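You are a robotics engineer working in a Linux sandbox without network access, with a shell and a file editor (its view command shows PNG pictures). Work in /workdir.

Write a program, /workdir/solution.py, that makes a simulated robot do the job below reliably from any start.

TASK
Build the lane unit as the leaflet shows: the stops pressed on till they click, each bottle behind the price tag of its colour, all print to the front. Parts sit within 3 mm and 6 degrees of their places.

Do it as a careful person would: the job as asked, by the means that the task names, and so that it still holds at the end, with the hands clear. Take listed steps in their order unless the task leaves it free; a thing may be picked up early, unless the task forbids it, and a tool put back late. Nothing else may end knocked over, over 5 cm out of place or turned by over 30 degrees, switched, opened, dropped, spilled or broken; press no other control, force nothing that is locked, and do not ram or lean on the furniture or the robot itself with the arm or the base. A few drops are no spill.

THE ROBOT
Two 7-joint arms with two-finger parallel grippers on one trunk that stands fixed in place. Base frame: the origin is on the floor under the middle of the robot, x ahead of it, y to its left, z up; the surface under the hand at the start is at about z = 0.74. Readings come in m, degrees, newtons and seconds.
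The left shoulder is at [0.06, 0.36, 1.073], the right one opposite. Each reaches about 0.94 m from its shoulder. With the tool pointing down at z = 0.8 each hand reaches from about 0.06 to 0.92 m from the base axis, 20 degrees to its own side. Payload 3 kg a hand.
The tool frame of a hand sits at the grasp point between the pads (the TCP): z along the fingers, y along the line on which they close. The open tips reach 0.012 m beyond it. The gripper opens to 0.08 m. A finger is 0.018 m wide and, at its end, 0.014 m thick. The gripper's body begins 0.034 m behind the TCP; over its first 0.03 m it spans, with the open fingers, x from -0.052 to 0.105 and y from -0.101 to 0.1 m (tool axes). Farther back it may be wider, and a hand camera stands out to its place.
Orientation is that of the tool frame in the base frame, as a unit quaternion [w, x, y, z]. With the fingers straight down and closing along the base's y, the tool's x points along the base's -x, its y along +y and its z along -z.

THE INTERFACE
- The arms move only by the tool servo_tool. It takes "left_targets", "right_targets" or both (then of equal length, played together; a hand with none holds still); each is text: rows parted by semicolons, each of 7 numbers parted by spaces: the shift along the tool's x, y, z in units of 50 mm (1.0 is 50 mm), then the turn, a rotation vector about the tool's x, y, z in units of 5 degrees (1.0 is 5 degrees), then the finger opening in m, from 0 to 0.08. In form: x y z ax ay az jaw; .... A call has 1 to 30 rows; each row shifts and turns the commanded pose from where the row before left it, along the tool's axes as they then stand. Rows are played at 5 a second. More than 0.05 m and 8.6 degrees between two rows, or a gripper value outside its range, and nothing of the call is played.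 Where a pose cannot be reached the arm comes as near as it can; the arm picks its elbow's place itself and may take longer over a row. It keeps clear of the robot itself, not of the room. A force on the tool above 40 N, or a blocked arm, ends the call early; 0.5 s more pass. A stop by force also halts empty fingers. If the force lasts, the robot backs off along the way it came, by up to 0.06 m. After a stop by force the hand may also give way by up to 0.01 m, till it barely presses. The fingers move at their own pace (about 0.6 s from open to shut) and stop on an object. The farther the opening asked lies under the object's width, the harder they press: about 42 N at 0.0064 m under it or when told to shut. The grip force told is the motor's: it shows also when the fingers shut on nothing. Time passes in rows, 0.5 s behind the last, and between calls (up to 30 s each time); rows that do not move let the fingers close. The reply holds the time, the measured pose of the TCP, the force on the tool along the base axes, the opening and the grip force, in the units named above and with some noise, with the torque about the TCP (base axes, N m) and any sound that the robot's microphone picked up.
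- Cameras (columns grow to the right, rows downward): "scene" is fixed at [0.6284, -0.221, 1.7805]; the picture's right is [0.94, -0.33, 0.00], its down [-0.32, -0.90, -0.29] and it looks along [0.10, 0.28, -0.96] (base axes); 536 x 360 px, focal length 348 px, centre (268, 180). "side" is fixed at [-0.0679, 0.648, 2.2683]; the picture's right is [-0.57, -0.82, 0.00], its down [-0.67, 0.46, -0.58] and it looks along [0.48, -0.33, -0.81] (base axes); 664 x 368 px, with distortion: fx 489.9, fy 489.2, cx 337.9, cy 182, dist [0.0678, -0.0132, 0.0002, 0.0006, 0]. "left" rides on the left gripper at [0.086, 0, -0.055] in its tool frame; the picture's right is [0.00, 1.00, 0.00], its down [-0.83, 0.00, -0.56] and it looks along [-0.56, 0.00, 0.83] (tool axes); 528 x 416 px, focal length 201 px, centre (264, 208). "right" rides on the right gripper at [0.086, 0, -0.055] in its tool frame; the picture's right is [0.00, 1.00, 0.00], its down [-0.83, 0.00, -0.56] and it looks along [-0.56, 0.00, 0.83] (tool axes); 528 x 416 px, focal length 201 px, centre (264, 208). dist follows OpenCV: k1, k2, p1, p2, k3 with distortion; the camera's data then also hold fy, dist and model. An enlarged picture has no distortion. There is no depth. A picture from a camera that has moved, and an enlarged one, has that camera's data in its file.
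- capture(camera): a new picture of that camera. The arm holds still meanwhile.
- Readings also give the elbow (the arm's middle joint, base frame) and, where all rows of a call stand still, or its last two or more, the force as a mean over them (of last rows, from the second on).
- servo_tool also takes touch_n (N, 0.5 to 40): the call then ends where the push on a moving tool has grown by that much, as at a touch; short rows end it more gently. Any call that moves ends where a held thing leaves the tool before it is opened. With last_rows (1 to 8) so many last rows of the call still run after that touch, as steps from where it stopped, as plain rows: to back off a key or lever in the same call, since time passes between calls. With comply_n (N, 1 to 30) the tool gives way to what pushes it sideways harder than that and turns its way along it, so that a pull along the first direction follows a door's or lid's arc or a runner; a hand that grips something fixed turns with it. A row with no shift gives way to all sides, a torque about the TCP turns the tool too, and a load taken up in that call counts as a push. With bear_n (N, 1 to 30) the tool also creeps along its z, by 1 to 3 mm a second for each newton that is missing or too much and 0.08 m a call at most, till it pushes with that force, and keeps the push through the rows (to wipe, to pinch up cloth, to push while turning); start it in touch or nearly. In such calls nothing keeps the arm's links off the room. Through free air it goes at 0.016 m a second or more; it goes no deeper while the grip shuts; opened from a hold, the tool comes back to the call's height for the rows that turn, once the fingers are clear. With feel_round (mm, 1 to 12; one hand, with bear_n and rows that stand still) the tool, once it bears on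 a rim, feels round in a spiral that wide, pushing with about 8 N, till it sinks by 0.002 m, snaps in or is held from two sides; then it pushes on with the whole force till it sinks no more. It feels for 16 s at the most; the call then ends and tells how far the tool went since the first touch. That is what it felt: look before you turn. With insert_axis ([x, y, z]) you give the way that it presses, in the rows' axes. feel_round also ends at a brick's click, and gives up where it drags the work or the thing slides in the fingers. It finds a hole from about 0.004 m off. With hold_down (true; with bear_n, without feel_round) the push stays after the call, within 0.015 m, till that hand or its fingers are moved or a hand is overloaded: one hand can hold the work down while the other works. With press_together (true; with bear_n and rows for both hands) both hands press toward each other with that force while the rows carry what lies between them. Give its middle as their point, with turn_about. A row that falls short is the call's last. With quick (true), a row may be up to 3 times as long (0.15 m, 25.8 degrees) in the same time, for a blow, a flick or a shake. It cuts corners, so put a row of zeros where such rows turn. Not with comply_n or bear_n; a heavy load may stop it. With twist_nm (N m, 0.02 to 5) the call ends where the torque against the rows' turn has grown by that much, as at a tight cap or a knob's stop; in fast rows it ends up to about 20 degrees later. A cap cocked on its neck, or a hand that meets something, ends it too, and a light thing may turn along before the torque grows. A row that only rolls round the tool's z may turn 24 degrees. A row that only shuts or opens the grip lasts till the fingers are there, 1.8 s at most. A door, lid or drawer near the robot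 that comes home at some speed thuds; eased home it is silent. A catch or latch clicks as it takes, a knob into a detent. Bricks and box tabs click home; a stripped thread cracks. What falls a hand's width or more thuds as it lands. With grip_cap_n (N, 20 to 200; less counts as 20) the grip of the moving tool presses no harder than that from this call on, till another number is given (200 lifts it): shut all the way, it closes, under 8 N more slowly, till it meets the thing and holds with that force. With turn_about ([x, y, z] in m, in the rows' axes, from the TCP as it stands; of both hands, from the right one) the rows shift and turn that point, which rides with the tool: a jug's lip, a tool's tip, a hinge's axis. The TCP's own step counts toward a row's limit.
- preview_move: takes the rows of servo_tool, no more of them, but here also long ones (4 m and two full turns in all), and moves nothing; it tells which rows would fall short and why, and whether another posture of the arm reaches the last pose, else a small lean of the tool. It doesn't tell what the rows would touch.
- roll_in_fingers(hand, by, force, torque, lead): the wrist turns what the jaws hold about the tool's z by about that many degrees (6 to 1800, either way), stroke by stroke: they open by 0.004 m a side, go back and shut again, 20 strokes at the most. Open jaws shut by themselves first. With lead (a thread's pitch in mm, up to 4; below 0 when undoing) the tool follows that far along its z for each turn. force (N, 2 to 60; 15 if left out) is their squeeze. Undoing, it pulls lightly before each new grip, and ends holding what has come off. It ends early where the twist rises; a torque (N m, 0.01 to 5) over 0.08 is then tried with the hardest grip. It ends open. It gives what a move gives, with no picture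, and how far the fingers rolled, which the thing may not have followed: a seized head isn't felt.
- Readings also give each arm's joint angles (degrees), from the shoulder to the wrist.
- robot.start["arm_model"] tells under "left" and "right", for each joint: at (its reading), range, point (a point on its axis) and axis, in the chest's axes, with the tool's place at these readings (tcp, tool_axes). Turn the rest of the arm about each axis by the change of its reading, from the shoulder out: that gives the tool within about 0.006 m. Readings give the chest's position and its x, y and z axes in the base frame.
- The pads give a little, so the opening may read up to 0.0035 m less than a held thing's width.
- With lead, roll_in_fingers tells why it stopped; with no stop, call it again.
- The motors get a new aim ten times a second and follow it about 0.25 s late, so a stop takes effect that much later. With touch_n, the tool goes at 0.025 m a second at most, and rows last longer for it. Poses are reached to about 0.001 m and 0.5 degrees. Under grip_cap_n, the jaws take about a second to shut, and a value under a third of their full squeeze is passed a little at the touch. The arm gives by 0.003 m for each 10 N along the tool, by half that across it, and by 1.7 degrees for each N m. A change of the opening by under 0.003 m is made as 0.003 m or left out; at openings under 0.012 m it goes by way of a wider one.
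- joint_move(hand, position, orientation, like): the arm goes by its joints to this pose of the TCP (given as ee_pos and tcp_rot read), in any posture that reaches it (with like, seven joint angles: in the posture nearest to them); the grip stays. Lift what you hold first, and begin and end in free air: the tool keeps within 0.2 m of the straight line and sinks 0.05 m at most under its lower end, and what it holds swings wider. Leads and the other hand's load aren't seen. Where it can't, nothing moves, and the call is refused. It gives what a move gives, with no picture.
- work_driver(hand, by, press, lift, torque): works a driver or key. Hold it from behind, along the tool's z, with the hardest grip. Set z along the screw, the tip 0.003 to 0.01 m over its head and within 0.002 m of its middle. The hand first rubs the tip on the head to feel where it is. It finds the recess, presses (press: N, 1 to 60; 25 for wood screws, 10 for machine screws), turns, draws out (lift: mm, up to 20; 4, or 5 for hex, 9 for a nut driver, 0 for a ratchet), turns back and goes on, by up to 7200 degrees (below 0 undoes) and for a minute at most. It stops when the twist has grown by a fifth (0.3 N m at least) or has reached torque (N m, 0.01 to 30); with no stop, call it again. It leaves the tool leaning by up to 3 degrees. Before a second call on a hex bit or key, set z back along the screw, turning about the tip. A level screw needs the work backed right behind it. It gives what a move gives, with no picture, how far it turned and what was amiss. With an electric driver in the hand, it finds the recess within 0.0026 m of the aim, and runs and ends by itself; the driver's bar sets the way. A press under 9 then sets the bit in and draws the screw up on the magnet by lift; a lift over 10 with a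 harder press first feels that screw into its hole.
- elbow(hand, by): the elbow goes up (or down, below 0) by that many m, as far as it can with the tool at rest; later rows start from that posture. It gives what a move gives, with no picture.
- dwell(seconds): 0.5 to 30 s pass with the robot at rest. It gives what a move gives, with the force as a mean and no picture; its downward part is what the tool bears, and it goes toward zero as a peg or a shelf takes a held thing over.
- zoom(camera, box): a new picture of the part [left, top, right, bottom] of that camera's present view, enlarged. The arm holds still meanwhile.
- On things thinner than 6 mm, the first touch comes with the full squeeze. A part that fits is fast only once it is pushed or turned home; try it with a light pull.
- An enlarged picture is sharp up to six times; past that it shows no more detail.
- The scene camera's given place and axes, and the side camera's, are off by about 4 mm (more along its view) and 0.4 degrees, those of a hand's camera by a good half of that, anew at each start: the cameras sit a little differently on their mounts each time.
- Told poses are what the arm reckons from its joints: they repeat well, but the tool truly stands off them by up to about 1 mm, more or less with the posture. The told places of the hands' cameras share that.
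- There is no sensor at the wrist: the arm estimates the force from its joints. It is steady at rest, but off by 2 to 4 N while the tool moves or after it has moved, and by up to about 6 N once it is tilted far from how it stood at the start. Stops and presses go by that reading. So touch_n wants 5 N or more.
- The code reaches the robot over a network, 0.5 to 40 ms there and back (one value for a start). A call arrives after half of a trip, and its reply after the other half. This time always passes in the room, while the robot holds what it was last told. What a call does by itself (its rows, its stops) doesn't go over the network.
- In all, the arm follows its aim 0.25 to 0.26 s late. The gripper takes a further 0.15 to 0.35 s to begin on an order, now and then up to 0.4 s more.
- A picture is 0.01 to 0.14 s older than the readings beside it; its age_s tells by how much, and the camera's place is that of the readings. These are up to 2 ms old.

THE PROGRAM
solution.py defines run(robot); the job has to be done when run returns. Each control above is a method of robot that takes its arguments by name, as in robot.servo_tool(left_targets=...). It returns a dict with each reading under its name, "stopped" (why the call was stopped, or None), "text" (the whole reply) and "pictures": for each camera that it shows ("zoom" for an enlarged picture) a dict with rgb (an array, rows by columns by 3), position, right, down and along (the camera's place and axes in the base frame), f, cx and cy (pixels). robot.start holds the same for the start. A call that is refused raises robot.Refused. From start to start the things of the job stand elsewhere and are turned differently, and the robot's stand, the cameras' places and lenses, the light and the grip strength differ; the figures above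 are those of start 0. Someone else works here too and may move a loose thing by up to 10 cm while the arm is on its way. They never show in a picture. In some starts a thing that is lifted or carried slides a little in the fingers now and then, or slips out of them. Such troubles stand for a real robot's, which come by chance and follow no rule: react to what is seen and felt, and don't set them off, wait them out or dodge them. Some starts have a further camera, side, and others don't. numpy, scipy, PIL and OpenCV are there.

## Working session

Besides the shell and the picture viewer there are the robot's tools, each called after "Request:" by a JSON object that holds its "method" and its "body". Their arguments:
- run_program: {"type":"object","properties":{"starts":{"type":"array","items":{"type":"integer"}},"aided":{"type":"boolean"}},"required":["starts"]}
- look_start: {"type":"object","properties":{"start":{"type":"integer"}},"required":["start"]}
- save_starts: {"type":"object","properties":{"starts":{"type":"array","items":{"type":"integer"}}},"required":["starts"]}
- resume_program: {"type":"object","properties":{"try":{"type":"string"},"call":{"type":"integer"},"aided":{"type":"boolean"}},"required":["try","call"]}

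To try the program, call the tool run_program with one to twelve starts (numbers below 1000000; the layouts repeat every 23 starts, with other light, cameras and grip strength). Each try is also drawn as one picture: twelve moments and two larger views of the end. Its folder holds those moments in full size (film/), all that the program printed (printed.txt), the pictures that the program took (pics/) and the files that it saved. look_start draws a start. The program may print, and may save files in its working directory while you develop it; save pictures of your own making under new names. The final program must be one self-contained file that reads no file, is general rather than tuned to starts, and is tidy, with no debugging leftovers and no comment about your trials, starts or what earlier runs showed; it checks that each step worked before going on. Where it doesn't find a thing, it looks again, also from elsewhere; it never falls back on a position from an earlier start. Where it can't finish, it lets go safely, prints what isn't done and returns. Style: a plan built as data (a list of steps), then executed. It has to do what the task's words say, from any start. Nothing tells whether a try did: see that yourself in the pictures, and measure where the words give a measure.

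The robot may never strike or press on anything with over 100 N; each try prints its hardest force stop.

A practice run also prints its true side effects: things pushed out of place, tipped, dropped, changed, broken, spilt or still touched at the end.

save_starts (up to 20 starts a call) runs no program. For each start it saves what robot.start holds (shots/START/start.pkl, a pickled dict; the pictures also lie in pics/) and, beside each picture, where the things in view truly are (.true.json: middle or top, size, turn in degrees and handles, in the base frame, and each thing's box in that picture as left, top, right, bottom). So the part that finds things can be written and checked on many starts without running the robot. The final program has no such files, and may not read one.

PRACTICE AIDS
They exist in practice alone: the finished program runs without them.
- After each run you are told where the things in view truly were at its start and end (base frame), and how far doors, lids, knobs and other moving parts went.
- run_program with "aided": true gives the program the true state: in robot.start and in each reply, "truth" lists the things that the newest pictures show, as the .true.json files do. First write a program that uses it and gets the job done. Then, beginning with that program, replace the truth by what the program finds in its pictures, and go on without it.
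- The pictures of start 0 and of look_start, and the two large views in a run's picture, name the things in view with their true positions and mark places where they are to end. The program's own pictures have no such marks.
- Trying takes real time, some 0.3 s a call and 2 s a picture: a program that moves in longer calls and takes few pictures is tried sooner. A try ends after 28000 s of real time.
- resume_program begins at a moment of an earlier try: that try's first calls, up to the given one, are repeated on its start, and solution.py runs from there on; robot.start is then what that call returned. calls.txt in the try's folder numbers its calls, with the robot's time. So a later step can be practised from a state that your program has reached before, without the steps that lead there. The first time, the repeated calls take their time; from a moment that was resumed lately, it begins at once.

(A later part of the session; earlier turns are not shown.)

```bash
cd /workdir && cat src/c_vision.py
```

```text
# ---------------------------------------------------------------- pictures

def camera_pose(data):
    T = shift(1000 * np.asarray(data["position"]))
    T[:3, :3] = Rotation.from_matrix(np.array([data[axis] for axis in ("right", "down", "along")]).T).as_matrix()
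    return T


def tones(rgb):
    log = np.log(np.maximum(rgb, 0) + 4)
    return np.stack([log.mean(-1), log[..., 0] - log[..., 1], log[..., 2] - log[..., 1]], axis=-1)


class Picture:
    def __init__(self, data, pose, hands=(), table_tone=None):
        self.rgb = cv2.GaussianBlur(data["rgb"].astype(np.float32), (0, 0), 0.7)
        self.size = np.array(self.rgb.shape[1::-1])
        self.f, self.centre = data["f"], np.array([data["cx"], data["cy"]])
        self.pose, self.hands, self.table_tone = pose, list(hands), table_tone
        self.masks = {}

    @property
    def eye(self):
        return self.pose[:3, 3]

    def pixels(self, points):
        local = (points - self.eye) @ self.pose[:3, :3]
        return local[..., :2] / np.maximum(local[..., 2:], 1.0) * self.f + self.centre

    def grain(self, points):
        """The size of a pixel at these points."""
        return np.maximum((points - self.eye) @ self.pose[:3, 2], 1.0) / self.f

    def at_height(self, pixels, z):
        ray = np.insert((pixels - self.centre) / self.f, 2, 1.0, axis=-1) @ self.pose[:3, :3].T
        return self.eye + ray * (z - self.eye[2]) / np.minimum(ray[..., 2:], -1e-3)

    def sample(self, image, points):
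        uv = (self.pixels(points) - 0.5).astype(np.float32).reshape(len(points), -1, 2)
        values = cv2.remap(image, uv, None, cv2.INTER_LINEAR, borderMode=cv2.BORDER_REPLICATE)
        return values.reshape(points.shape[:-1] + image.shape[2:])

    def shows(self, points, others=()):
        """Which points lie in the picture with neither a hand nor one of the other things before them."""
        uv = self.pixels(points)
        seen = np.all((uv > 3) & (uv < self.size - 3), axis=1)
        blinds = [(shape, pose, 1.5) for shape, pose in self.hands] + [(t.shape, t.pose, 0.0) for t in others]
        for shape, pose, grow in blinds:
            back = inv(pose)
            eye, local = apply(back, self.eye), apply(back, points)
            ray = unit(local - eye)
            near = seen & (np.linalg.norm(np.cross(ray, shape.middle - eye), axis=1) < shape.extent + 2)
            if near.any():
                hidden = shape.hides(eye, local[near], grow)
                seen[near] = ~hidden[:, shape.gaps(eye[None])[0] > 10].any(axis=1)
        return seen

    def mask(self, colour):
        """How well each pixel has this colour, from 0 to 1."""
        if colour not in self.masks:
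            tone = tones(self.rgb) - self.table_tone
            low, high = np.array(COLOURS[colour]).T
            inside = np.minimum((tone - low) / (0.06 + 0.5 * np.abs(low)), (high - tone) / (0.06 + 0.3 * np.abs(high)))
            self.masks[colour] = np.clip(0.5 + inside.min(axis=-1), 0, 1).astype(np.float32)
        return self.masks[colour]

    def covered(self, shapes):
        """The pixels that these shapes cover."""
        mask = np.zeros(self.size[::-1], np.uint8)
        for shape, pose in shapes:
            for solid in shape.solids:
                corners = apply(pose, solid.corners)
                if np.min((corners - self.eye) @ self.pose[:3, 2]) > 10:
                    hull = cv2.convexHull(self.pixels(corners).astype(np.int32))
                    cv2.polylines(cv2.fillConvexPoly(mask, hull, 1), [hull], True, 1, 4)
        return mask > 0

    def blobs(self, thing, others):
        """Middles and areas of the patches of a thing's colour that no hand or other thing accounts for."""
        mask = ((self.mask(thing.colour) > 0.5) & ~self.covered(self.hands + bodies(others))).astype(np.uint8)
        mask = cv2.morphologyEx(mask, cv2.MORPH_OPEN, np.ones((2, 2), np.uint8))
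        _, _, stats, middles = cv2.connectedComponentsWithStats(cv2.dilate(mask, np.ones((3, 3), np.uint8)))
        return middles[1:], stats[1:, cv2.CC_STAT_AREA]

    def evidence(self, thing, others):
        """How much each pixel speaks for (up to 1) or against (down to -1) the thing being there."""
        gain = 2 * self.mask(thing.colour) - 1
        gain[self.covered(bodies(t for t in others if t.kind not in (BASE, LEAFLET))) & (gain < 0)] *= 0.4
        gain[self.covered(bodies(t for t in others if t.kind is LEAFLET)) & (gain > 0)] *= 0.6
        gain[self.covered(self.hands + bodies(t for t in others if t.colour == thing.colour))] = 0
        gain[[0, -1]], gain[:, [0, -1]] = 0, 0
        return gain


def outline(picture, thing, pose, others=(), outer=False):
    """A thing's visible contour: points, normals, directions and the length that each point stands for."""
    shape, eye = thing.shape, apply(inv(pose), picture.eye)
    index, points, normals = shape.contour(eye)
    keep = picture.shows(apply(pose, points), others) & (points[:, 2] > thing.sunk - 1)
    if outer:
        beyond = points + 1.5 * normals
        keep &= shape.printed[index] | ~shape.hides(eye, 2 * beyond - eye).any(axis=1)
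        if thing.kind is BOTTLE:
            keep &= shape.owner[index] == 0
    R = pose[:3, :3].T
    return apply(pose, points[keep]), normals[keep] @ R, shape.tangents[index[keep]] @ R, shape.span[index[keep]]


def likeness(pictures, thing, pose, others=(), shifts=np.zeros((1, 3)), margin=0.0):
    """For each shift of the pose, the length of contour with the thing's colour only inside, and not on both sides."""
    matched, length = np.zeros((2, len(shifts)))
    for picture in pictures:
        points, normals, _, spans = outline(picture, thing, pose, others, outer=True)
        if len(points):
            step = np.maximum(1.2 * picture.grain(points), max(margin, 1.0))[:, None] * normals
            inside, outside = (picture.sample(picture.mask(thing.colour), points + shifts[:, None] + side * step)
                               for side in (-1, 1))
            matched += (inside - outside) @ spans
            length += (1 - np.minimum(inside, outside)) @ spans
    return np.array([matched, length])


def search(pictures, thing, poses, shifts, others=(), margin=0.0):
    """Each pose at its best shift, with its evidence; the best first."""
    trials = []
    for pose in poses:
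        evidence = (1, -0.15) @ likeness(pictures, thing, pose, others, shifts, margin)
        trials.append((evidence.max(), shift(shifts[evidence.argmax()]) @ pose))
    return sorted(trials, key=lambda trial: -trial[0])


def tumble(pictures, gains, kind, places):
    """Poses in any attitude near these places, by how much evidence their silhouettes cover; the best first."""
    random, shape = np.random.default_rng(0), kind.shape
    points, normals = (values[kind.plain()][:200] for values in shape.skin)

    def rated(R, middles):
        middles[:, 2] = np.maximum(middles[:, 2], TABLE - (R[:, 2] @ (shape.corners - shape.middle).T).min(1))
        spots, outward = (points - shape.middle) @ R.mT + middles[:, None], normals @ R.mT
        facing = [np.einsum("nkd,nd->nk", outward, unit(picture.eye - middles)) for picture in pictures]
        return np.sum([p.sample(gain, spots) for p, gain in zip(pictures, gains)] * np.maximum(facing, 0), axis=(0, 2))

    R, middles = Rotation.random(2000, rng=random).as_matrix(), random.choice(places, 2000)
    scores = rated(R, middles)
    for count, rounds, size in ((2000, 3, 25), (600, 12, 15), (200, 30, 8), (60, 60, 3)):
        R, middles, scores = (values[np.argsort(-scores)[:count]] for values in (R, middles, scores))
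        for _ in range(rounds):
            steps = random.normal(0, size, (count, 6)) * random.random((count, 1))
            turned = Rotation.from_rotvec(steps[:, :3], degrees=True).as_matrix() @ R
            moved = middles + steps[:, 3:] * shape.extent / 80
            better = (new := rated(turned, moved)) > scores
            R[better], middles[better], scores[better] = turned[better], moved[better], new[better]
    return [shift(middles[k]) @ turn(Rotation.from_matrix(R[k]).as_rotvec(degrees=True)) @ shift(-shape.middle)
            for k in np.argsort(-scores)]


def grid(reach, step, a=X, b=Y):
    line = np.arange(-reach, reach + step / 2, step)
    return np.array([u * a + v * b for u, v in product(line, line)])


def edge_offsets(picture, points, normals, tangents, reach, strength, image):
    """How far along each normal the clearest edge lies, and how clear it is."""
    step = 0.5 * picture.grain(points)
    count = int(np.clip(reach / np.median(step), 3, 60))
    ticks = np.arange(-count - 2, count + 3)
    beside = np.array([-2, 0, 2])[:, None] * (step[:, None] * tangents)[:, None, None]
    across = ticks[:, None, None] * (step[:, None] * normals)[:, None, None]
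    profile = picture.sample(image, points[:, None, None] + across + beside).mean(axis=2)
    slope, trust = strength(profile[:, :-2], profile[:, 2:])
    before, here, after = slope[:, :-2], slope[:, 1:-1], slope[:, 2:]
    peaks = np.where((here >= before) & (here > after) & (here > 0), (slope * trust)[:, 1:-1], 0.0)
    pick = np.arange(len(points)), np.argmax(peaks * np.exp(-2 * (ticks[2:-2] / count) ** 2), axis=1)
    fine = 0.5 * (before - after)[pick] / np.minimum((before - 2 * here + after)[pick], -1e-6)
    return (ticks[2:-2][pick[1]] + np.clip(fine, -1, 1)) * step, peaks[pick]


def thing_edges(picture, thing, others, reach, rough):
    """Contour points, their normals, the offsets of the edges seen there, how clear those are, and lengths."""
    points, normals, tangents, spans = outline(picture, thing, thing.pose, others, outer=rough)
    if not len(points):
        return points, normals, spans, spans, spans

    def strength(inner, outer):
        fall = inner - outer
        if rough:
            return 6 * fall[..., 3], 1.0
        expected = ((tones(inner[..., :3]) - tones(outer[..., :3])) @ thing.kind.contrast > 0) | (fall[..., 3] > 0.1)
        return np.linalg.norm(fall[..., :3], axis=-1) / 8, np.where(expected, 1.0, 0.2)

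    image = np.dstack([picture.rgb, picture.mask(thing.colour)])
    offsets, clear = edge_offsets(picture, points, normals, tangents, reach, strength, image)
    return points, normals, offsets, np.clip(clear - 0.2, 0, 1), spans


def edge_support(pictures, thing, others):
    """How much of a thing's contour lies on edges in the pictures; and how much of it is in view."""
    matched, length = 0.0, 0.0
    for picture in pictures:
        points, _, offsets, clear, spans = thing_edges(picture, thing, others, 1.5, False)
        matched += np.sum(spans * clear * np.exp(-(offsets / (0.4 + 0.6 * picture.grain(points))) ** 2))
        length += spans.sum()
    return np.array([matched, length])


def support(pictures, thing, others):
    """The same by edges and by colour."""
    return (edge_support(pictures, thing, others) + likeness(pictures, thing, thing.pose, others)[:, 0]) / 2


class Freedom:
    """Lets the pose of a thing or picture move about a hinge frame, by about so many mm and degrees."""

    def __init__(self, item, hinge, sigma, riders=()):
        self.item, self.hinge, self.sigma, self.riders = item, hinge, np.array(sigma, float), riders
        self.start, self.change = item.pose, np.zeros(6)

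    def rates(self, points, normals):
        normals = normals @ self.hinge[:3, :3]
        return np.hstack([normals, np.radians(np.cross(apply(inv(self.hinge), points), normals))])

    def move(self, change):
        self.change = change
        self.item.pose = self.hinge @ shift(change[:3]) @ turn(change[3:]) @ inv(self.hinge) @ self.start
        for rider in self.riders:
            rider.pose = self.item.pose @ rider.seat


def adjust(freedoms, rates, offsets, weights, scale):
    """One robust least-squares step of all freedoms."""
    prior = np.concatenate([f.sigma for f in freedoms]) ** -2.0
    now = np.concatenate([f.change for f in freedoms])
    step = np.zeros(len(now))
    for widen in (3, 2, 1.5, 1, 1):
        weighted = rates.T * (weights / (1 + ((offsets - rates @ step) / (scale * widen)) ** 2) ** 2)
        step = np.linalg.solve(weighted @ rates + np.diag(prior), weighted @ offsets - prior * now)
    for freedom, change in zip(freedoms, (now + step).reshape(-1, 6)):
        freedom.move(change)


def fit(freedoms, pictures, scene, reaches=(2.0, 1.2, 0.8), rough=False):
    """Moves things and cameras till the things' contours lie on the edges in the pictures."""
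    things = [(f, thing) for f in freedoms if isinstance(f.item, Thing) for thing in (f.item, *f.riders)]
    for reach in reaches:
        rows = []
        for (own, thing), picture in product(things, pictures):
            others = [t for t in scene if t is not thing]
            points, normals, offsets, clear, spans = thing_edges(picture, thing, others, reach, rough)
            weights = clear * spans / 6 / (0.15 + 0.4 * picture.grain(points)) ** 2
            rates = [f.rates(points, normals) * (int(f is own) - int(f.item is picture)) for f in freedoms]
            rows.append(np.column_stack([*rates, offsets, weights, reach / 2 + 0.4 * picture.grain(points)]))
        rows = np.vstack(rows)
        adjust(freedoms, rows[:, :-3], *rows[:, -3:].T)


def calibrate(picture, opening):
    """Corrects a hand camera's pose in its tool frame by the fingers that it sees."""
    points, tangents, light = finger_lines(opening)
    signed = light.any(axis=1)
    freedom = Freedom(picture, picture.pose, (1.5, 1.5, 3.0, 0.25, 0.25, 0.25))

    def strength(inner, outer):
        rise = (outer - inner).mean(axis=-1)
        return np.where(signed[:, None], rise, np.abs(rise)), 1.0

    for reach in (6, 4, 3, 2, 1, 0.6, 0.5):
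        normals = unit(np.cross(tangents, points - picture.eye))
        normals *= np.where(np.sum(normals * light, axis=1) < 0, -1, 1)[:, None]
        offsets, clear = edge_offsets(picture, points, normals, tangents, reach, strength, picture.rgb)
        weights = np.clip(clear / 4 - 0.3, 0, 1) / max(0.12, reach / 6) ** 2
        adjust([freedom], -freedom.rates(points, normals), offsets, weights, reach / 2)
    return np.mean((np.abs(offsets) < 0.2) & (weights > 0))
```

```bash
cd /workdir && cat src/d_scene.py
```

```text
# ---------------------------------------------------------------- what stands where

def on_table(shape, pose, height=0.0):
    return raised(pose, TABLE + height - apply(pose, shape.corners)[:, 2].min())


def laid_flat(shape, pose):
    """The nearest pose in which a shape stands or lies on the table."""
    return on_table(shape, levelled(pose @ shift(shape.middle)) @ shift(-shape.middle))


def near_places(place):
    """A part's place, and how it may stand there if it is not quite home."""
    faults = [np.eye(4), shift(5 * Z), shift(10 * Z), *(turn(axis, 3.5) for axis in (X, -X, Y, -Y))]
    return [place @ fault for fault in faults]


def in_place(part, place, lean=3.5):
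    if part.pose is None or np.any(np.abs(apply(part.pose - place, part.shape.middle)) > (4, 3, 3)):
        return False
    fault = rotvec(inv(place) @ part.pose)
    return np.hypot(*fault[:2]) < (1.5 if part.kind is BOARD else lean) and abs(fault[2]) < 5


def freedom_of(thing, slack):
    """A resting thing may only slide and spin; any other may move every way."""
    held_back = 0.02 if thing.resting else slack
    return Freedom(thing, shift(thing.middle), (slack, slack, held_back, held_back, held_back, slack))


class Scene:
    """The things on the table, as the pictures have shown them."""

    def __init__(self):
        self.base, self.leaflet = Thing(BASE, "slate"), Thing(LEAFLET, "white")
        self.parts = [Thing(BOARD, "teal"), Thing(FENCE, "pale blue"),
                      *(Thing(kind, colour) for kind in (BOTTLE, TAG) for colour in ("orange", "yellow", "green")),
                      *(Thing(STOP, "black") for _ in LANES), *(Thing(DIVIDER, "white") for _ in SLOTS)]
        self.racks = {}
        self.top = np.array([[np.inf, np.inf], [-np.inf, -np.inf]])      # the table's front right and back left corner

    def known(self, *but):
        for part in self.parts:
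            if part.seat is not None:
                part.pose = None if self.base.pose is None else self.base.pose @ part.seat
        things = (self.base, self.leaflet, *self.racks.values(), *self.parts)
        return [thing for thing in things if thing.pose is not None and thing not in but]

    def obstacles(self, *but):
        return bodies(self.known(*but))

    def note_racks(self):
        self.racks |= {part: Thing(part.kind.holder, "table", part.pose) for part in self.parts if part.sunk}

    def find_top(self, picture):
        """Adds what a picture shows of the table top to its extent."""
        spots = grid(900, 10) + [300, 0, TABLE]
        bare = picture.shows(spots) & (picture.sample(picture.mask("table"), spots) > 0.5)
        side = round(np.sqrt(len(spots)))
        bare = cv2.morphologyEx(bare.reshape(side, side).astype(np.uint8), cv2.MORPH_OPEN, np.ones((3, 3), np.uint8))
        patches = cv2.connectedComponents(bare)[1].ravel()
        if patches.any():
            largest = spots[patches == 1 + np.bincount(patches)[1:].argmax(), :2]
            self.top = np.array([np.minimum(self.top[0], largest.min(0)), np.maximum(self.top[1], largest.max(0))])

    def margin(self, points):
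        """How far these places lie from the edge of the table."""
        return np.minimum(points[..., :2] - self.top[0], self.top[1] - points[..., :2]).min(axis=-1)

    def find_leaflet(self, pictures):
        behind = self.base.pose[:3, 3] + 230 * X
        poses = [shift(behind + y * Y) @ turn(Z, yaw) for y, yaw in product((-200, 0, 200), range(-36, 37, 4))]
        score, pose = search(pictures, self.leaflet, poses, grid(144, 12), self.known(self.leaflet), 9)[0]
        if score > 100:
            self.leaflet.pose = pose
            fit([freedom_of(self.leaflet, 10)], pictures, self.known(), (12, 8, 5), rough=True)

    def seeds(self, thing, pictures, others):
        """Places on the table where a patch of the right colour and size is unaccounted for."""
        sides = np.sort(thing.shape.high - thing.shape.low)
        found = []
        for picture in pictures:
            for pixel, area in zip(*picture.blobs(thing, others)):
                where = picture.at_height(pixel, TABLE + min(thing.shape.middle[2], 75))
                area = area * picture.grain(where) ** 2
                if 0.4 * min(sides[0], 26) * sides[1] < area < 4 * sides[1] * sides[2] and self.margin(where) > 0:
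                    found.append((area, where))
        return [where for _, where in sorted(found, key=lambda item: -item[0])[:6]]

    def standing(self, thing, pictures, others):
        """Likely poses of a thing that rests as it comes."""
        shape, trials = thing.shape, []
        reach = 12 + shape.extent / 4
        step = max(2.5, reach / 8)
        for where, rest in product(self.seeds(thing, pictures, others), (np.eye(4), *thing.kind.rests)):
            poses = [on_table(shape, shift(where) @ turn(Z, yaw) @ rest @ shift(-shape.middle),
                              RACK_FLOOR if thing.sunk else 0) for yaw in range(-90, 270, 10)]
            trials += search(pictures, thing, poses, grid(reach, step), others, 0.5 * step)
        return distinct((pose for _, pose in sorted(trials, key=lambda trial: -trial[0])), 6)

    def fallen(self, thing, pictures, others):
        """Likely poses, in any attitude, of a part around the place where it was lost."""
        gains = [picture.evidence(thing, others) for picture in pictures]
        ground = grid(300, 6) + [*thing.was[:2, 3], TABLE]
        spots = ground[self.margin(ground) > 0, None] + np.outer(np.arange(2, 50 + thing.shape.extent / 2, 6), Z)
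        votes = sum(picture.sample(gain, spots) for picture, gain in zip(pictures, gains))
        if votes.max() < 0.5:
            return []
        return distinct(tumble(pictures, gains, thing.kind, spots[votes > 0.7 * votes.max()]), 6)

    def judge(self, thing, pictures, pose, rough):
        """Fits a thing from this pose on; gives the merit of the result, and that pose."""
        thing.pose = pose
        others = self.known(thing)
        if rough:
            fit([freedom_of(thing, 10)], pictures, others, (6, 4, 2.5), rough=True)
        fit([freedom_of(thing, 3)], pictures, others, (2.5, 2.0, 1.2, 0.8))
        matched, length = support(pictures, thing, self.known(thing))
        gap = min(clearance(thing.shape, thing.pose, self.obstacles(thing)), thing.corners[:, 2].min() - TABLE)
        doubt = 0.35 - 0.05 * (thing.resting + (not rough)) + 0.03 * max(abs(gap) - 2, 0) * (not thing.sunk)
        return (matched - doubt * length if length > 2.5 * thing.shape.extent else -np.inf), thing.pose

    def share(self, thing, pictures):
        """How much of a thing's visible contour the pictures bear out."""
        matched, length = support(pictures, thing, self.known(thing))
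        return matched / max(length, 1)

    def find(self, thing, pictures, hints=()):
        """Looks for a thing at the hints and all over the pictures; tells how well they bear out the best place."""
        before, thing.pose, rack = thing.pose, None, self.racks.get(thing)
        thing.sunk = thing.kind.rack if rack is None and thing.was is None else 0.0
        others = self.known(thing)
        guesses = self.standing(thing, pictures, others)
        if thing.was is not None and thing.kind.grips:
            guesses += [thing.was, *self.fallen(thing, pictures, others)]
        trials = [self.judge(thing, pictures, pose, True) for pose in guesses]
        hints = [pose for pose in (*hints, before, rack and rack.pose) if pose is not None]
        hints += [laid_flat(thing.shape, pose) for _, pose in trials if not thing.sunk]
        trials += [self.judge(thing, pictures, pose, False) for pose in hints]
        merit, thing.pose = max(trials, key=lambda trial: trial[0], default=(0, None))
        if merit <= 0:
            thing.pose = None
            thing.lose()
            return 0.0
        if before is None or angle(before, thing.pose) > 30:
            thing.faced = False
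        self.face(thing, pictures, next(pose for pose in (before, thing.was, np.eye(4)) if pose is not None))
        share, flat = self.share(thing, pictures), laid_flat(thing.shape, thing.pose)
        if (not thing.sunk and angle(thing.pose, flat) < 15 and distance(thing.pose, flat) < 8
                and clearance(thing.shape, flat, self.obstacles(thing)) > 4):
            thing.pose = flat
        return share

    def seek(self, thing, pictures, expected):
        """Looks further for a thing that shows badly where it is expected; unless it is there, it counts as lost."""
        thing.pose = thing.was = expected
        if self.find(thing, pictures) and distance(thing.pose, expected) > 6:
            thing.pose = expected
            thing.lose()

    def check(self, thing, pictures):
        """Makes sure that a thing in view is where it was, or finds where it is now."""
        before = thing.pose
        merit, thing.pose = max((self.judge(thing, pictures, before, rough) for rough in (False, True)),
                                key=lambda trial: trial[0])
        if merit == -np.inf:
            thing.pose = before
        elif self.share(thing, pictures) < 0.45:
            self.seek(thing, pictures, before)
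        else:
            self.face(thing, pictures, before)
            self.note_racks()

    def face(self, thing, pictures, like):
        """Tells by its print and cap which way round a part is; in doubt, it is like this pose."""
        kind, others = thing.kind, self.known(thing)
        points, normals = kind.shape.skin
        spots, outward, agreement = apply(thing.pose, points), normals @ thing.pose[:3, :3].T, 0.0
        for picture in pictures:
            facing = np.sum(outward * unit(picture.eye - spots), axis=1)
            seen = picture.shows(spots, others) & (facing > 0.2) & (points[:, 2] > thing.sunk)
            agreement += (picture.sample(picture.mask(thing.colour), spots) - 0.8) * facing * seen
        turns = [turn_about(kind.shape.middle, 180 * axis) for axis in (0 * Z, *kind.twins)
                 if axis[2] or not axis.any() or thing.was is not None]
        scores = np.array([agreement @ kind.plain(turned) for turned in turns])
        likely = [thing.pose @ turned for turned, score in zip(turns, scores) if score > scores.max() - 4]
        thing.pose = min(likely, key=lambda pose: angle(pose, like))
        thing.faced |= len(likely) == 1 or not any(kind.label)

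    def register(self, pictures):
        """Fits the base with its parts to the pictures, and the second camera to the first; gives these freedoms."""
        base, cameras, trials = self.base, [picture.pose for picture in pictures], []
        riders = [part for part in self.parts if part.seat is not None and part.kind is not BOTTLE]
        expected = on_table(base.shape, levelled(base.pose))
        for offset in sorted(grid(5, 5), key=np.linalg.norm):
            base.pose = shift(offset) @ expected
            freedoms = [Freedom(base, shift(base.middle), (2, 2, 0.7, 0.1, 0.1, 1), riders)]
            for picture, picture.pose, slack in zip(pictures, cameras, (0.1, 1.0)):
                freedoms.append(Freedom(picture, picture.tool, (slack, slack, slack, 0.2, 0.2, 0.2)))
            fit(freedoms, pictures, self.known(), (3.0, 2.0, 1.5, 1.0))
            matched, length = sum(edge_support(pictures, thing, self.known(thing)) for thing in (base, *riders))
            trials.append((matched / max(length, 300) - 0.08 * offset.any(), freedoms))
            if trials[0][0] > 0.52:
                break
        share, freedoms = max(trials, key=lambda trial: trial[0])
        for freedom in freedoms:
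            freedom.move(freedom.change * (share > 0.4))
        return freedoms if share > 0.4 else None

    def in_hand(self, thing, pictures, freedoms=()):
        """Fits a held part, which may have slid between the pads."""
        tool, expected, others = pictures[0].tool, thing.pose, self.known(thing)
        pivots = [tool @ turn(Y, pivot) @ inv(tool) @ expected for pivot in range(-30, 31, 5)]
        slid = search(pictures, thing, pivots, grid(20, 2, tool[:3, 0], tool[:3, 2]), others)
        trials = []
        for thing.pose, bonus in ((expected, 0.08), (expected, 0.0), (slid[0][1], 0.0), (slid[1][1], 0.0)):
            if not bonus:
                fit([Freedom(thing, tool, thing.kind.play)], pictures, others, (4, 2.5), rough=True)
            fit([Freedom(thing, tool, thing.kind.play)], pictures, others, (2.5, 1.5, 1.0))
            matched, length = support(pictures, thing, others)
            trials.append((matched - (0.3 - bonus) * length, thing.pose))
        thing.pose = max(trials, key=lambda trial: trial[0])[1]
        self.face(thing, pictures, expected)
        fit([*freedoms, Freedom(thing, tool, thing.kind.play)], pictures, self.known(), (1.0, 0.7, 0.6))

    def sits(self, part, pictures):
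        """Tells whether a part that was built in is in its place; one that stands high or leans is loose again."""
        seat, place, trials = part.seat, self.base.pose @ part.seat, []
        if support(pictures, part, self.known(part))[1] < 2.5 * part.shape.extent:
            return True
        part.seat = None
        for rank, pose in enumerate(near_places(place)):
            self.judge(part, pictures, pose, False)
            trials.append((self.share(part, pictures) - 0.12 * bool(rank), part.pose))
        share, part.pose = max(trials, key=lambda trial: trial[0])
        self.face(part, pictures, place)
        if share < 0.36:
            self.seek(part, pictures, place)
        if in_place(part, place):
            part.seat = seat
        return part.seat is not None
```

```bash
cd /workdir && cat src/e_arm.py src/h_steps.py
```

```text
# ---------------------------------------------------------------- one arm and its camera

DOWN = turn(Y, 180)
MOUNT = shift(86, 0, -55) @ turn(Y, -34.22) @ turn(Z, 90)
WRIST, WRIST_OFFSET, UPPER_ARM, FOREARM, REACH = 207.0, 88.0, 327.0, 393.0, 715.0


class Trouble(Exception):
    """A step did not go as planned."""


class Blocked(Trouble):
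    """A hand cannot get where it should."""


class Arm:
    def __init__(self, robot, name):
        self.robot, self.name, self.side = robot, name, 1 if name == "left" else -1
        model = robot.start["arm_model"][name]
        self.shoulder = 1000 * (np.array(robot.start["chest position"]) + model["point"][0])
        self.twists, self.easy_joints = np.add(model["range"][-1], (12, -12)), list(model["at"])
        self.load, self.grip, self.width = None, None, 0.0      # the held part, its pose in the tool frame, its width
        self.clicked = self.fell_short = False
        self.read(robot.start)
        self.jaw = round(self.opening)
        self.told_mount = inv(self.pose) @ camera_pose(robot.start["pictures"][name])
        self.told_mount[:3, :3] = MOUNT[:3, :3]
        self.mount, self.table_tone, self.other = MOUNT, None, None
        self.aside = shift(600, self.side * 450, 1030) @ DOWN

    def read(self, reply):
        w, x, y, z = reply[f"{self.name}_tcp_rot"]
        self.pose = shift(1000 * np.array(reply[f"{self.name}_ee_pos"]))
        self.pose[:3, :3] = Rotation.from_quat([x, y, z, w]).as_matrix()
        self.opening, self.joints = 1000 * reply[f"{self.name}_opening"], reply[f"{self.name}_joint angles"]
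        self.clicked |= any(sound in reply.get("text", "").partition("heard:")[2] for sound in ("snap", "click"))

    def call(self, control, **arguments):
        """Works a control and takes note of what both hands report."""
        reply = control(**arguments)
        self.read(reply)
        self.other.read(reply)
        for arm in (self, self.other):
            if arm.load:
                arm.load.pose = arm.pose @ arm.grip
                if arm.opening < 0.4 * arm.width or "left the tool" in (reply["stopped"] or ""):
                    arm.load.lose()
                    arm.load = None
                    raise Trouble("the part slipped out of the fingers")
        return reply

    @property
    def hand(self):
        return hand_shape(round(self.opening)), self.pose

    @property
    def height(self):
        """Of the hand's lowest point over the table."""
        return apply(self.pose, self.hand[0].corners)[:, 2].min() - TABLE

    def at(self, pose):
        return distance(self.pose, pose) < 2 and angle(self.pose, pose) < 1

    @property
    def wound(self):
        """Whether the first and third joints have turned far against each other, toward their ends."""
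        return max(abs(self.joints[0]), abs(self.joints[2])) > 80

    def swing(self, goal):
        """Goes to a pose by the joints, into an easy posture."""
        with suppress(self.robot.Refused):
            self.call(self.robot.joint_move, hand=self.name, position=list(goal[:3, 3] / 1000), like=self.easy_joints,
                      orientation=list(np.roll(Rotation.from_matrix(goal[:3, :3]).as_quat(), 1)))

    def wrist(self, poses):
        """Where the wrist is at these tool poses."""
        axis, inward = poses[..., :3, 2], self.shoulder - poses[..., :3, 3]
        return poses[..., :3, 3] - WRIST * axis + WRIST_OFFSET * unit(np.cross(np.cross(axis, inward), axis))

    def stretch(self, poses):
        return np.linalg.norm(self.wrist(poses) - self.shoulder, axis=-1)

    def wrist_angles(self, poses):
        """The last three joints' angles at these tool poses, with the elbow up."""
        ahead, stretch = unit(self.wrist(poses) - self.shoulder), self.stretch(poses)[..., None]
        dip = np.arccos(np.clip((FOREARM ** 2 + stretch ** 2 - UPPER_ARM ** 2) / (2 * FOREARM * stretch), -1, 1))
        aside = unit(np.cross(Z, ahead))
        forearm = np.cos(dip) * ahead + np.sin(dip) * np.cross(aside, ahead)
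        along_x, along_y, along_z = np.einsum("...ji,...j->i...", poses[..., :3, :3], -forearm)
        roll = np.arctan2(*(np.sum(poses[..., :3, 2] * way, axis=-1) for way in (aside, np.cross(aside, forearm))))
        twist = self.side * np.degrees(np.arctan2(along_y, along_x)) - self.twists.mean()
        return np.degrees(roll), np.degrees(np.arccos(-along_z)), (twist + 180) % 360 - 180 + self.twists.mean()

    def strain(self, poses):
        """A price for holding the tool so; infinite where the arm cannot."""
        (roll, bend, twist), stretch = self.wrist_angles(poses), self.stretch(poses)
        lean = np.degrees(np.arccos(np.clip(-poses[..., 2, 2], -1, 1)))
        price = (np.maximum(stretch - 660, 0) / 12) ** 2 + 3 * np.maximum(stretch - 710, 0) + (lean / 25) ** 2
        price += (np.maximum(np.abs(roll) - 70, 0) / 20) ** 2 + (np.maximum(25 - bend, 0) / 9) ** 2 + (twist / 70) ** 2
        possible = (stretch < REACH) & (stretch > 280) & (twist > self.twists[0]) & (twist < self.twists[1])
        return np.where(possible & (lean < 110), price, np.inf)

    @staticmethod
    def rows(path, step, swing=8.0):
        poses = [path[0], *along(path, step, swing)]
        return np.array([[*T[:3, 3], *rotvec(T)] for T in inv(poses[:-1]) @ poses[1:]])

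    def targets(self, rows):
        lines = (" ".join(f"{v:.5f}" for v in (*row[:3] / 50, *row[3:] / 5, self.jaw / 1000)) for row in rows)
        return {f"{self.name}_targets": ";".join(lines)}

    def can_follow(self, path):
        rows = self.rows([self.pose, *path[:-1:len(path) // 12 + 1], path[-1]], 300, 60)
        return "fall short" not in self.robot.preview_move(**self.targets(rows))["text"]

    def play(self, rows, **options):
        """Plays rows of shifts and turns; gives the reason if they were cut short."""
        for first in range(0, len(rows), 30):
            reply = self.call(self.robot.servo_tool, **self.targets(rows[first:first + 30]), **options)
            self.fell_short = "out of reach" in reply["text"]
            if reply["stopped"] or self.fell_short and first + 30 < len(rows):
                return reply["stopped"] or "it fell short"
        return None

    def follow(self, path, step=40.0):
        stopped = self.play(self.rows([self.pose, *path], step))
        if stopped or distance(self.pose, path[-1]) > 15:
            raise Blocked(f"the {self.name} arm did not get there: {stopped or 'it fell short'}")

    def settle(self, goal, tolerance, error=None, tries=6, gain=0.6):
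        """Corrects the tool's pose till the error is within the tolerance."""
        for _ in range(tries):
            if (error() if error else distance(self.pose, goal) + angle(self.pose, goal)) < tolerance:
                return
            self.follow([between(self.pose, goal, gain)], 15)

    def feel(self, goal, force, step=5.0):
        """Moves toward a pose till the tool meets this force; tells whether it did."""
        ahead = unit((goal - self.pose)[:3, 3])
        if self.play(self.rows([self.pose, goal], step), touch_n=force):
            return True
        held_up = (goal - self.pose)[:3, 3] @ ahead > 2.5 and not self.fell_short
        if held_up:
            self.play(self.rows([goal, self.pose], 15))
        return held_up

    def press(self, force):
        """Pushes straight down with this force and eases off."""
        self.feel(raised(self.pose, -0.9 * force), force, 2.5)

    def set_jaw(self, opening):
        self.jaw = round(float(np.clip(opening, 0, 80)))
        self.play(np.zeros((1, 6)))

    def release(self, opening):
        self.load = None
        self.set_jaw(opening)

    def rest(self, seconds=0.5):
        self.call(self.robot.dwell, seconds=seconds)

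    def snap(self, box=None):
        if box is None:
            return self.robot.capture(camera=self.name)["pictures"][self.name]
        return self.robot.zoom(camera=self.name, box=[int(v) for v in box])["pictures"]["zoom"]

    def calibrate(self):
        """Finds from the open fingers how the camera sits on the hand; tells whether that worked."""
        picture = Picture(self.snap((132, 180, 396, 388)), MOUNT)
        if calibrate(picture, self.opening) < 0.6:
            return False
        self.mount = picture.pose
        return True

    def look(self, points=None):
        """A picture from the hand, enlarged to hold just these points."""
        box, view = None, self.robot.start["pictures"][self.name]
        if points is not None:
            whole = Picture(view, self.pose @ self.mount)
            uv = np.clip(whole.pixels(points), 0, whole.size)
            size = whole.size * np.clip(1.1 * np.max(np.ptp(uv, axis=0) / whole.size), 1 / 6, 1)
            corner = np.clip((uv.min(0) + uv.max(0) - size) / 2, 0, whole.size - size)
            box = (*corner, *corner + size)
        data = self.snap(box)
        self.pose = camera_pose(data) @ inv(self.told_mount)
        picture = Picture(data, self.pose @ self.mount, [self.hand, self.other.hand], self.table_tone)
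        picture.tool = self.pose
        return picture


def viewing(target, azimuth, elevation, reach):
    """The tool pose from which its camera sees a point clear of the fingers; azimuth 0 looks ahead."""
    eye = target - reach * apply(turn(Z, azimuth) @ turn(Y, elevation), X)
    return shift(eye) @ turn(Z, azimuth) @ turn(Y, elevation - 65) @ DOWN @ shift(-MOUNT[:3, 3])


# ---------------------------------------------------------------- the job

@dataclass(eq=False)
class Step:
    stage: int               # the leaflet's picture; steps of one stage may come in any order
    name: str
    kind: Kind
    colour: str
    seat: np.ndarray         # the part's pose on the base
    price: float = 0.0       # a higher one lets other steps of the stage go first


def make_plan():
    lanes = list(zip(LANES, LANES.values(), ("green", "yellow", "orange")))
    return [*(Step(2, f"{lane} stop", STOP, "black", shift(8.6, y, FLOOR)) for lane, y, _ in lanes),
            *(Step(3, f"{slot} divider", DIVIDER, "white", shift(13.2, y, FLOOR)) for slot, y in SLOTS.items()),
            *(Step(4, f"{colour} tag", TAG, colour, shift(-67, y, FLOOR), 10 * (y == 0)) for _, y, colour in lanes),
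            Step(5, "front fence", FENCE, "pale blue", shift(-41, 0, FLOOR)),
            *(Step(6, f"{colour} bottle", BOTTLE, colour, shift(-21, y, FLOOR), 10 * (y == 0))
              for _, y, colour in lanes),
            Step(7, "back board", BOARD, "teal", shift(67.5, 0, FLOOR))]


def undone(cell, plan):
    return [step for step in plan if not any(part.seat is step.seat for part in cell.scene.parts)]


def next_up(cell, steps, failures):
    """Of the steps of the earliest stage, the one to do now, with the part for it. Strayed parts go first."""
    options = []
    for step, part in product(steps, [arm.load for arm in cell.arms if arm.load] or cell.scene.parts):
        if step.stage == steps[0].stage and (part.kind, part.colour) == (step.kind, step.colour) and part.seat is None:
            goal = cell.goal(step.kind, step.seat)
            move = part.pose is not None and cell.planner.direct(part, goal)
            price = (move.price if move else 200) + step.price
            if part.was is not None:
                price += min(distance(part.was, goal.pose), 120) - 1000
            options.append((price + 100 * failures[step] + 400 * failures[part], step, part))
    return min(options, key=lambda option: option[0])[1:]


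def execute(cell, plan):
    """Works through the plan till a last look finds every part in its place, or a step keeps failing."""
    failures = Counter()
    for _ in range(3):
        while steps := undone(cell, plan):
            if cell.scene.base.pose is None:
                cell.find_base()
            step, part = next_up(cell, steps, failures)
            try:
                cell.install(part, step.seat)
            except Trouble as trouble:
                print(f"{step.name}: {trouble}")
                failures.update([step, part])
                if failures[step] > 7:
                    return
                with suppress(Trouble):
                    cell.back_off(put_down=failures[step] % 2 == 0 and part.kind is not BOARD)
        cell.inspect()
        if not undone(cell, plan):
            return


def run(robot):
    cell, plan = Cell(robot), make_plan()
    for action in (lambda: (cell.survey(), execute(cell, plan)), lambda: cell.back_off(put_down=True), cell.withdraw):
        try:
            action()
        except (Trouble, robot.Refused) as trouble:
            print(trouble)
    left = [step.name for step in undone(cell, plan)]
    print(f"Not done: {', '.join(left)}." if left else "The lane unit is built.")
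```

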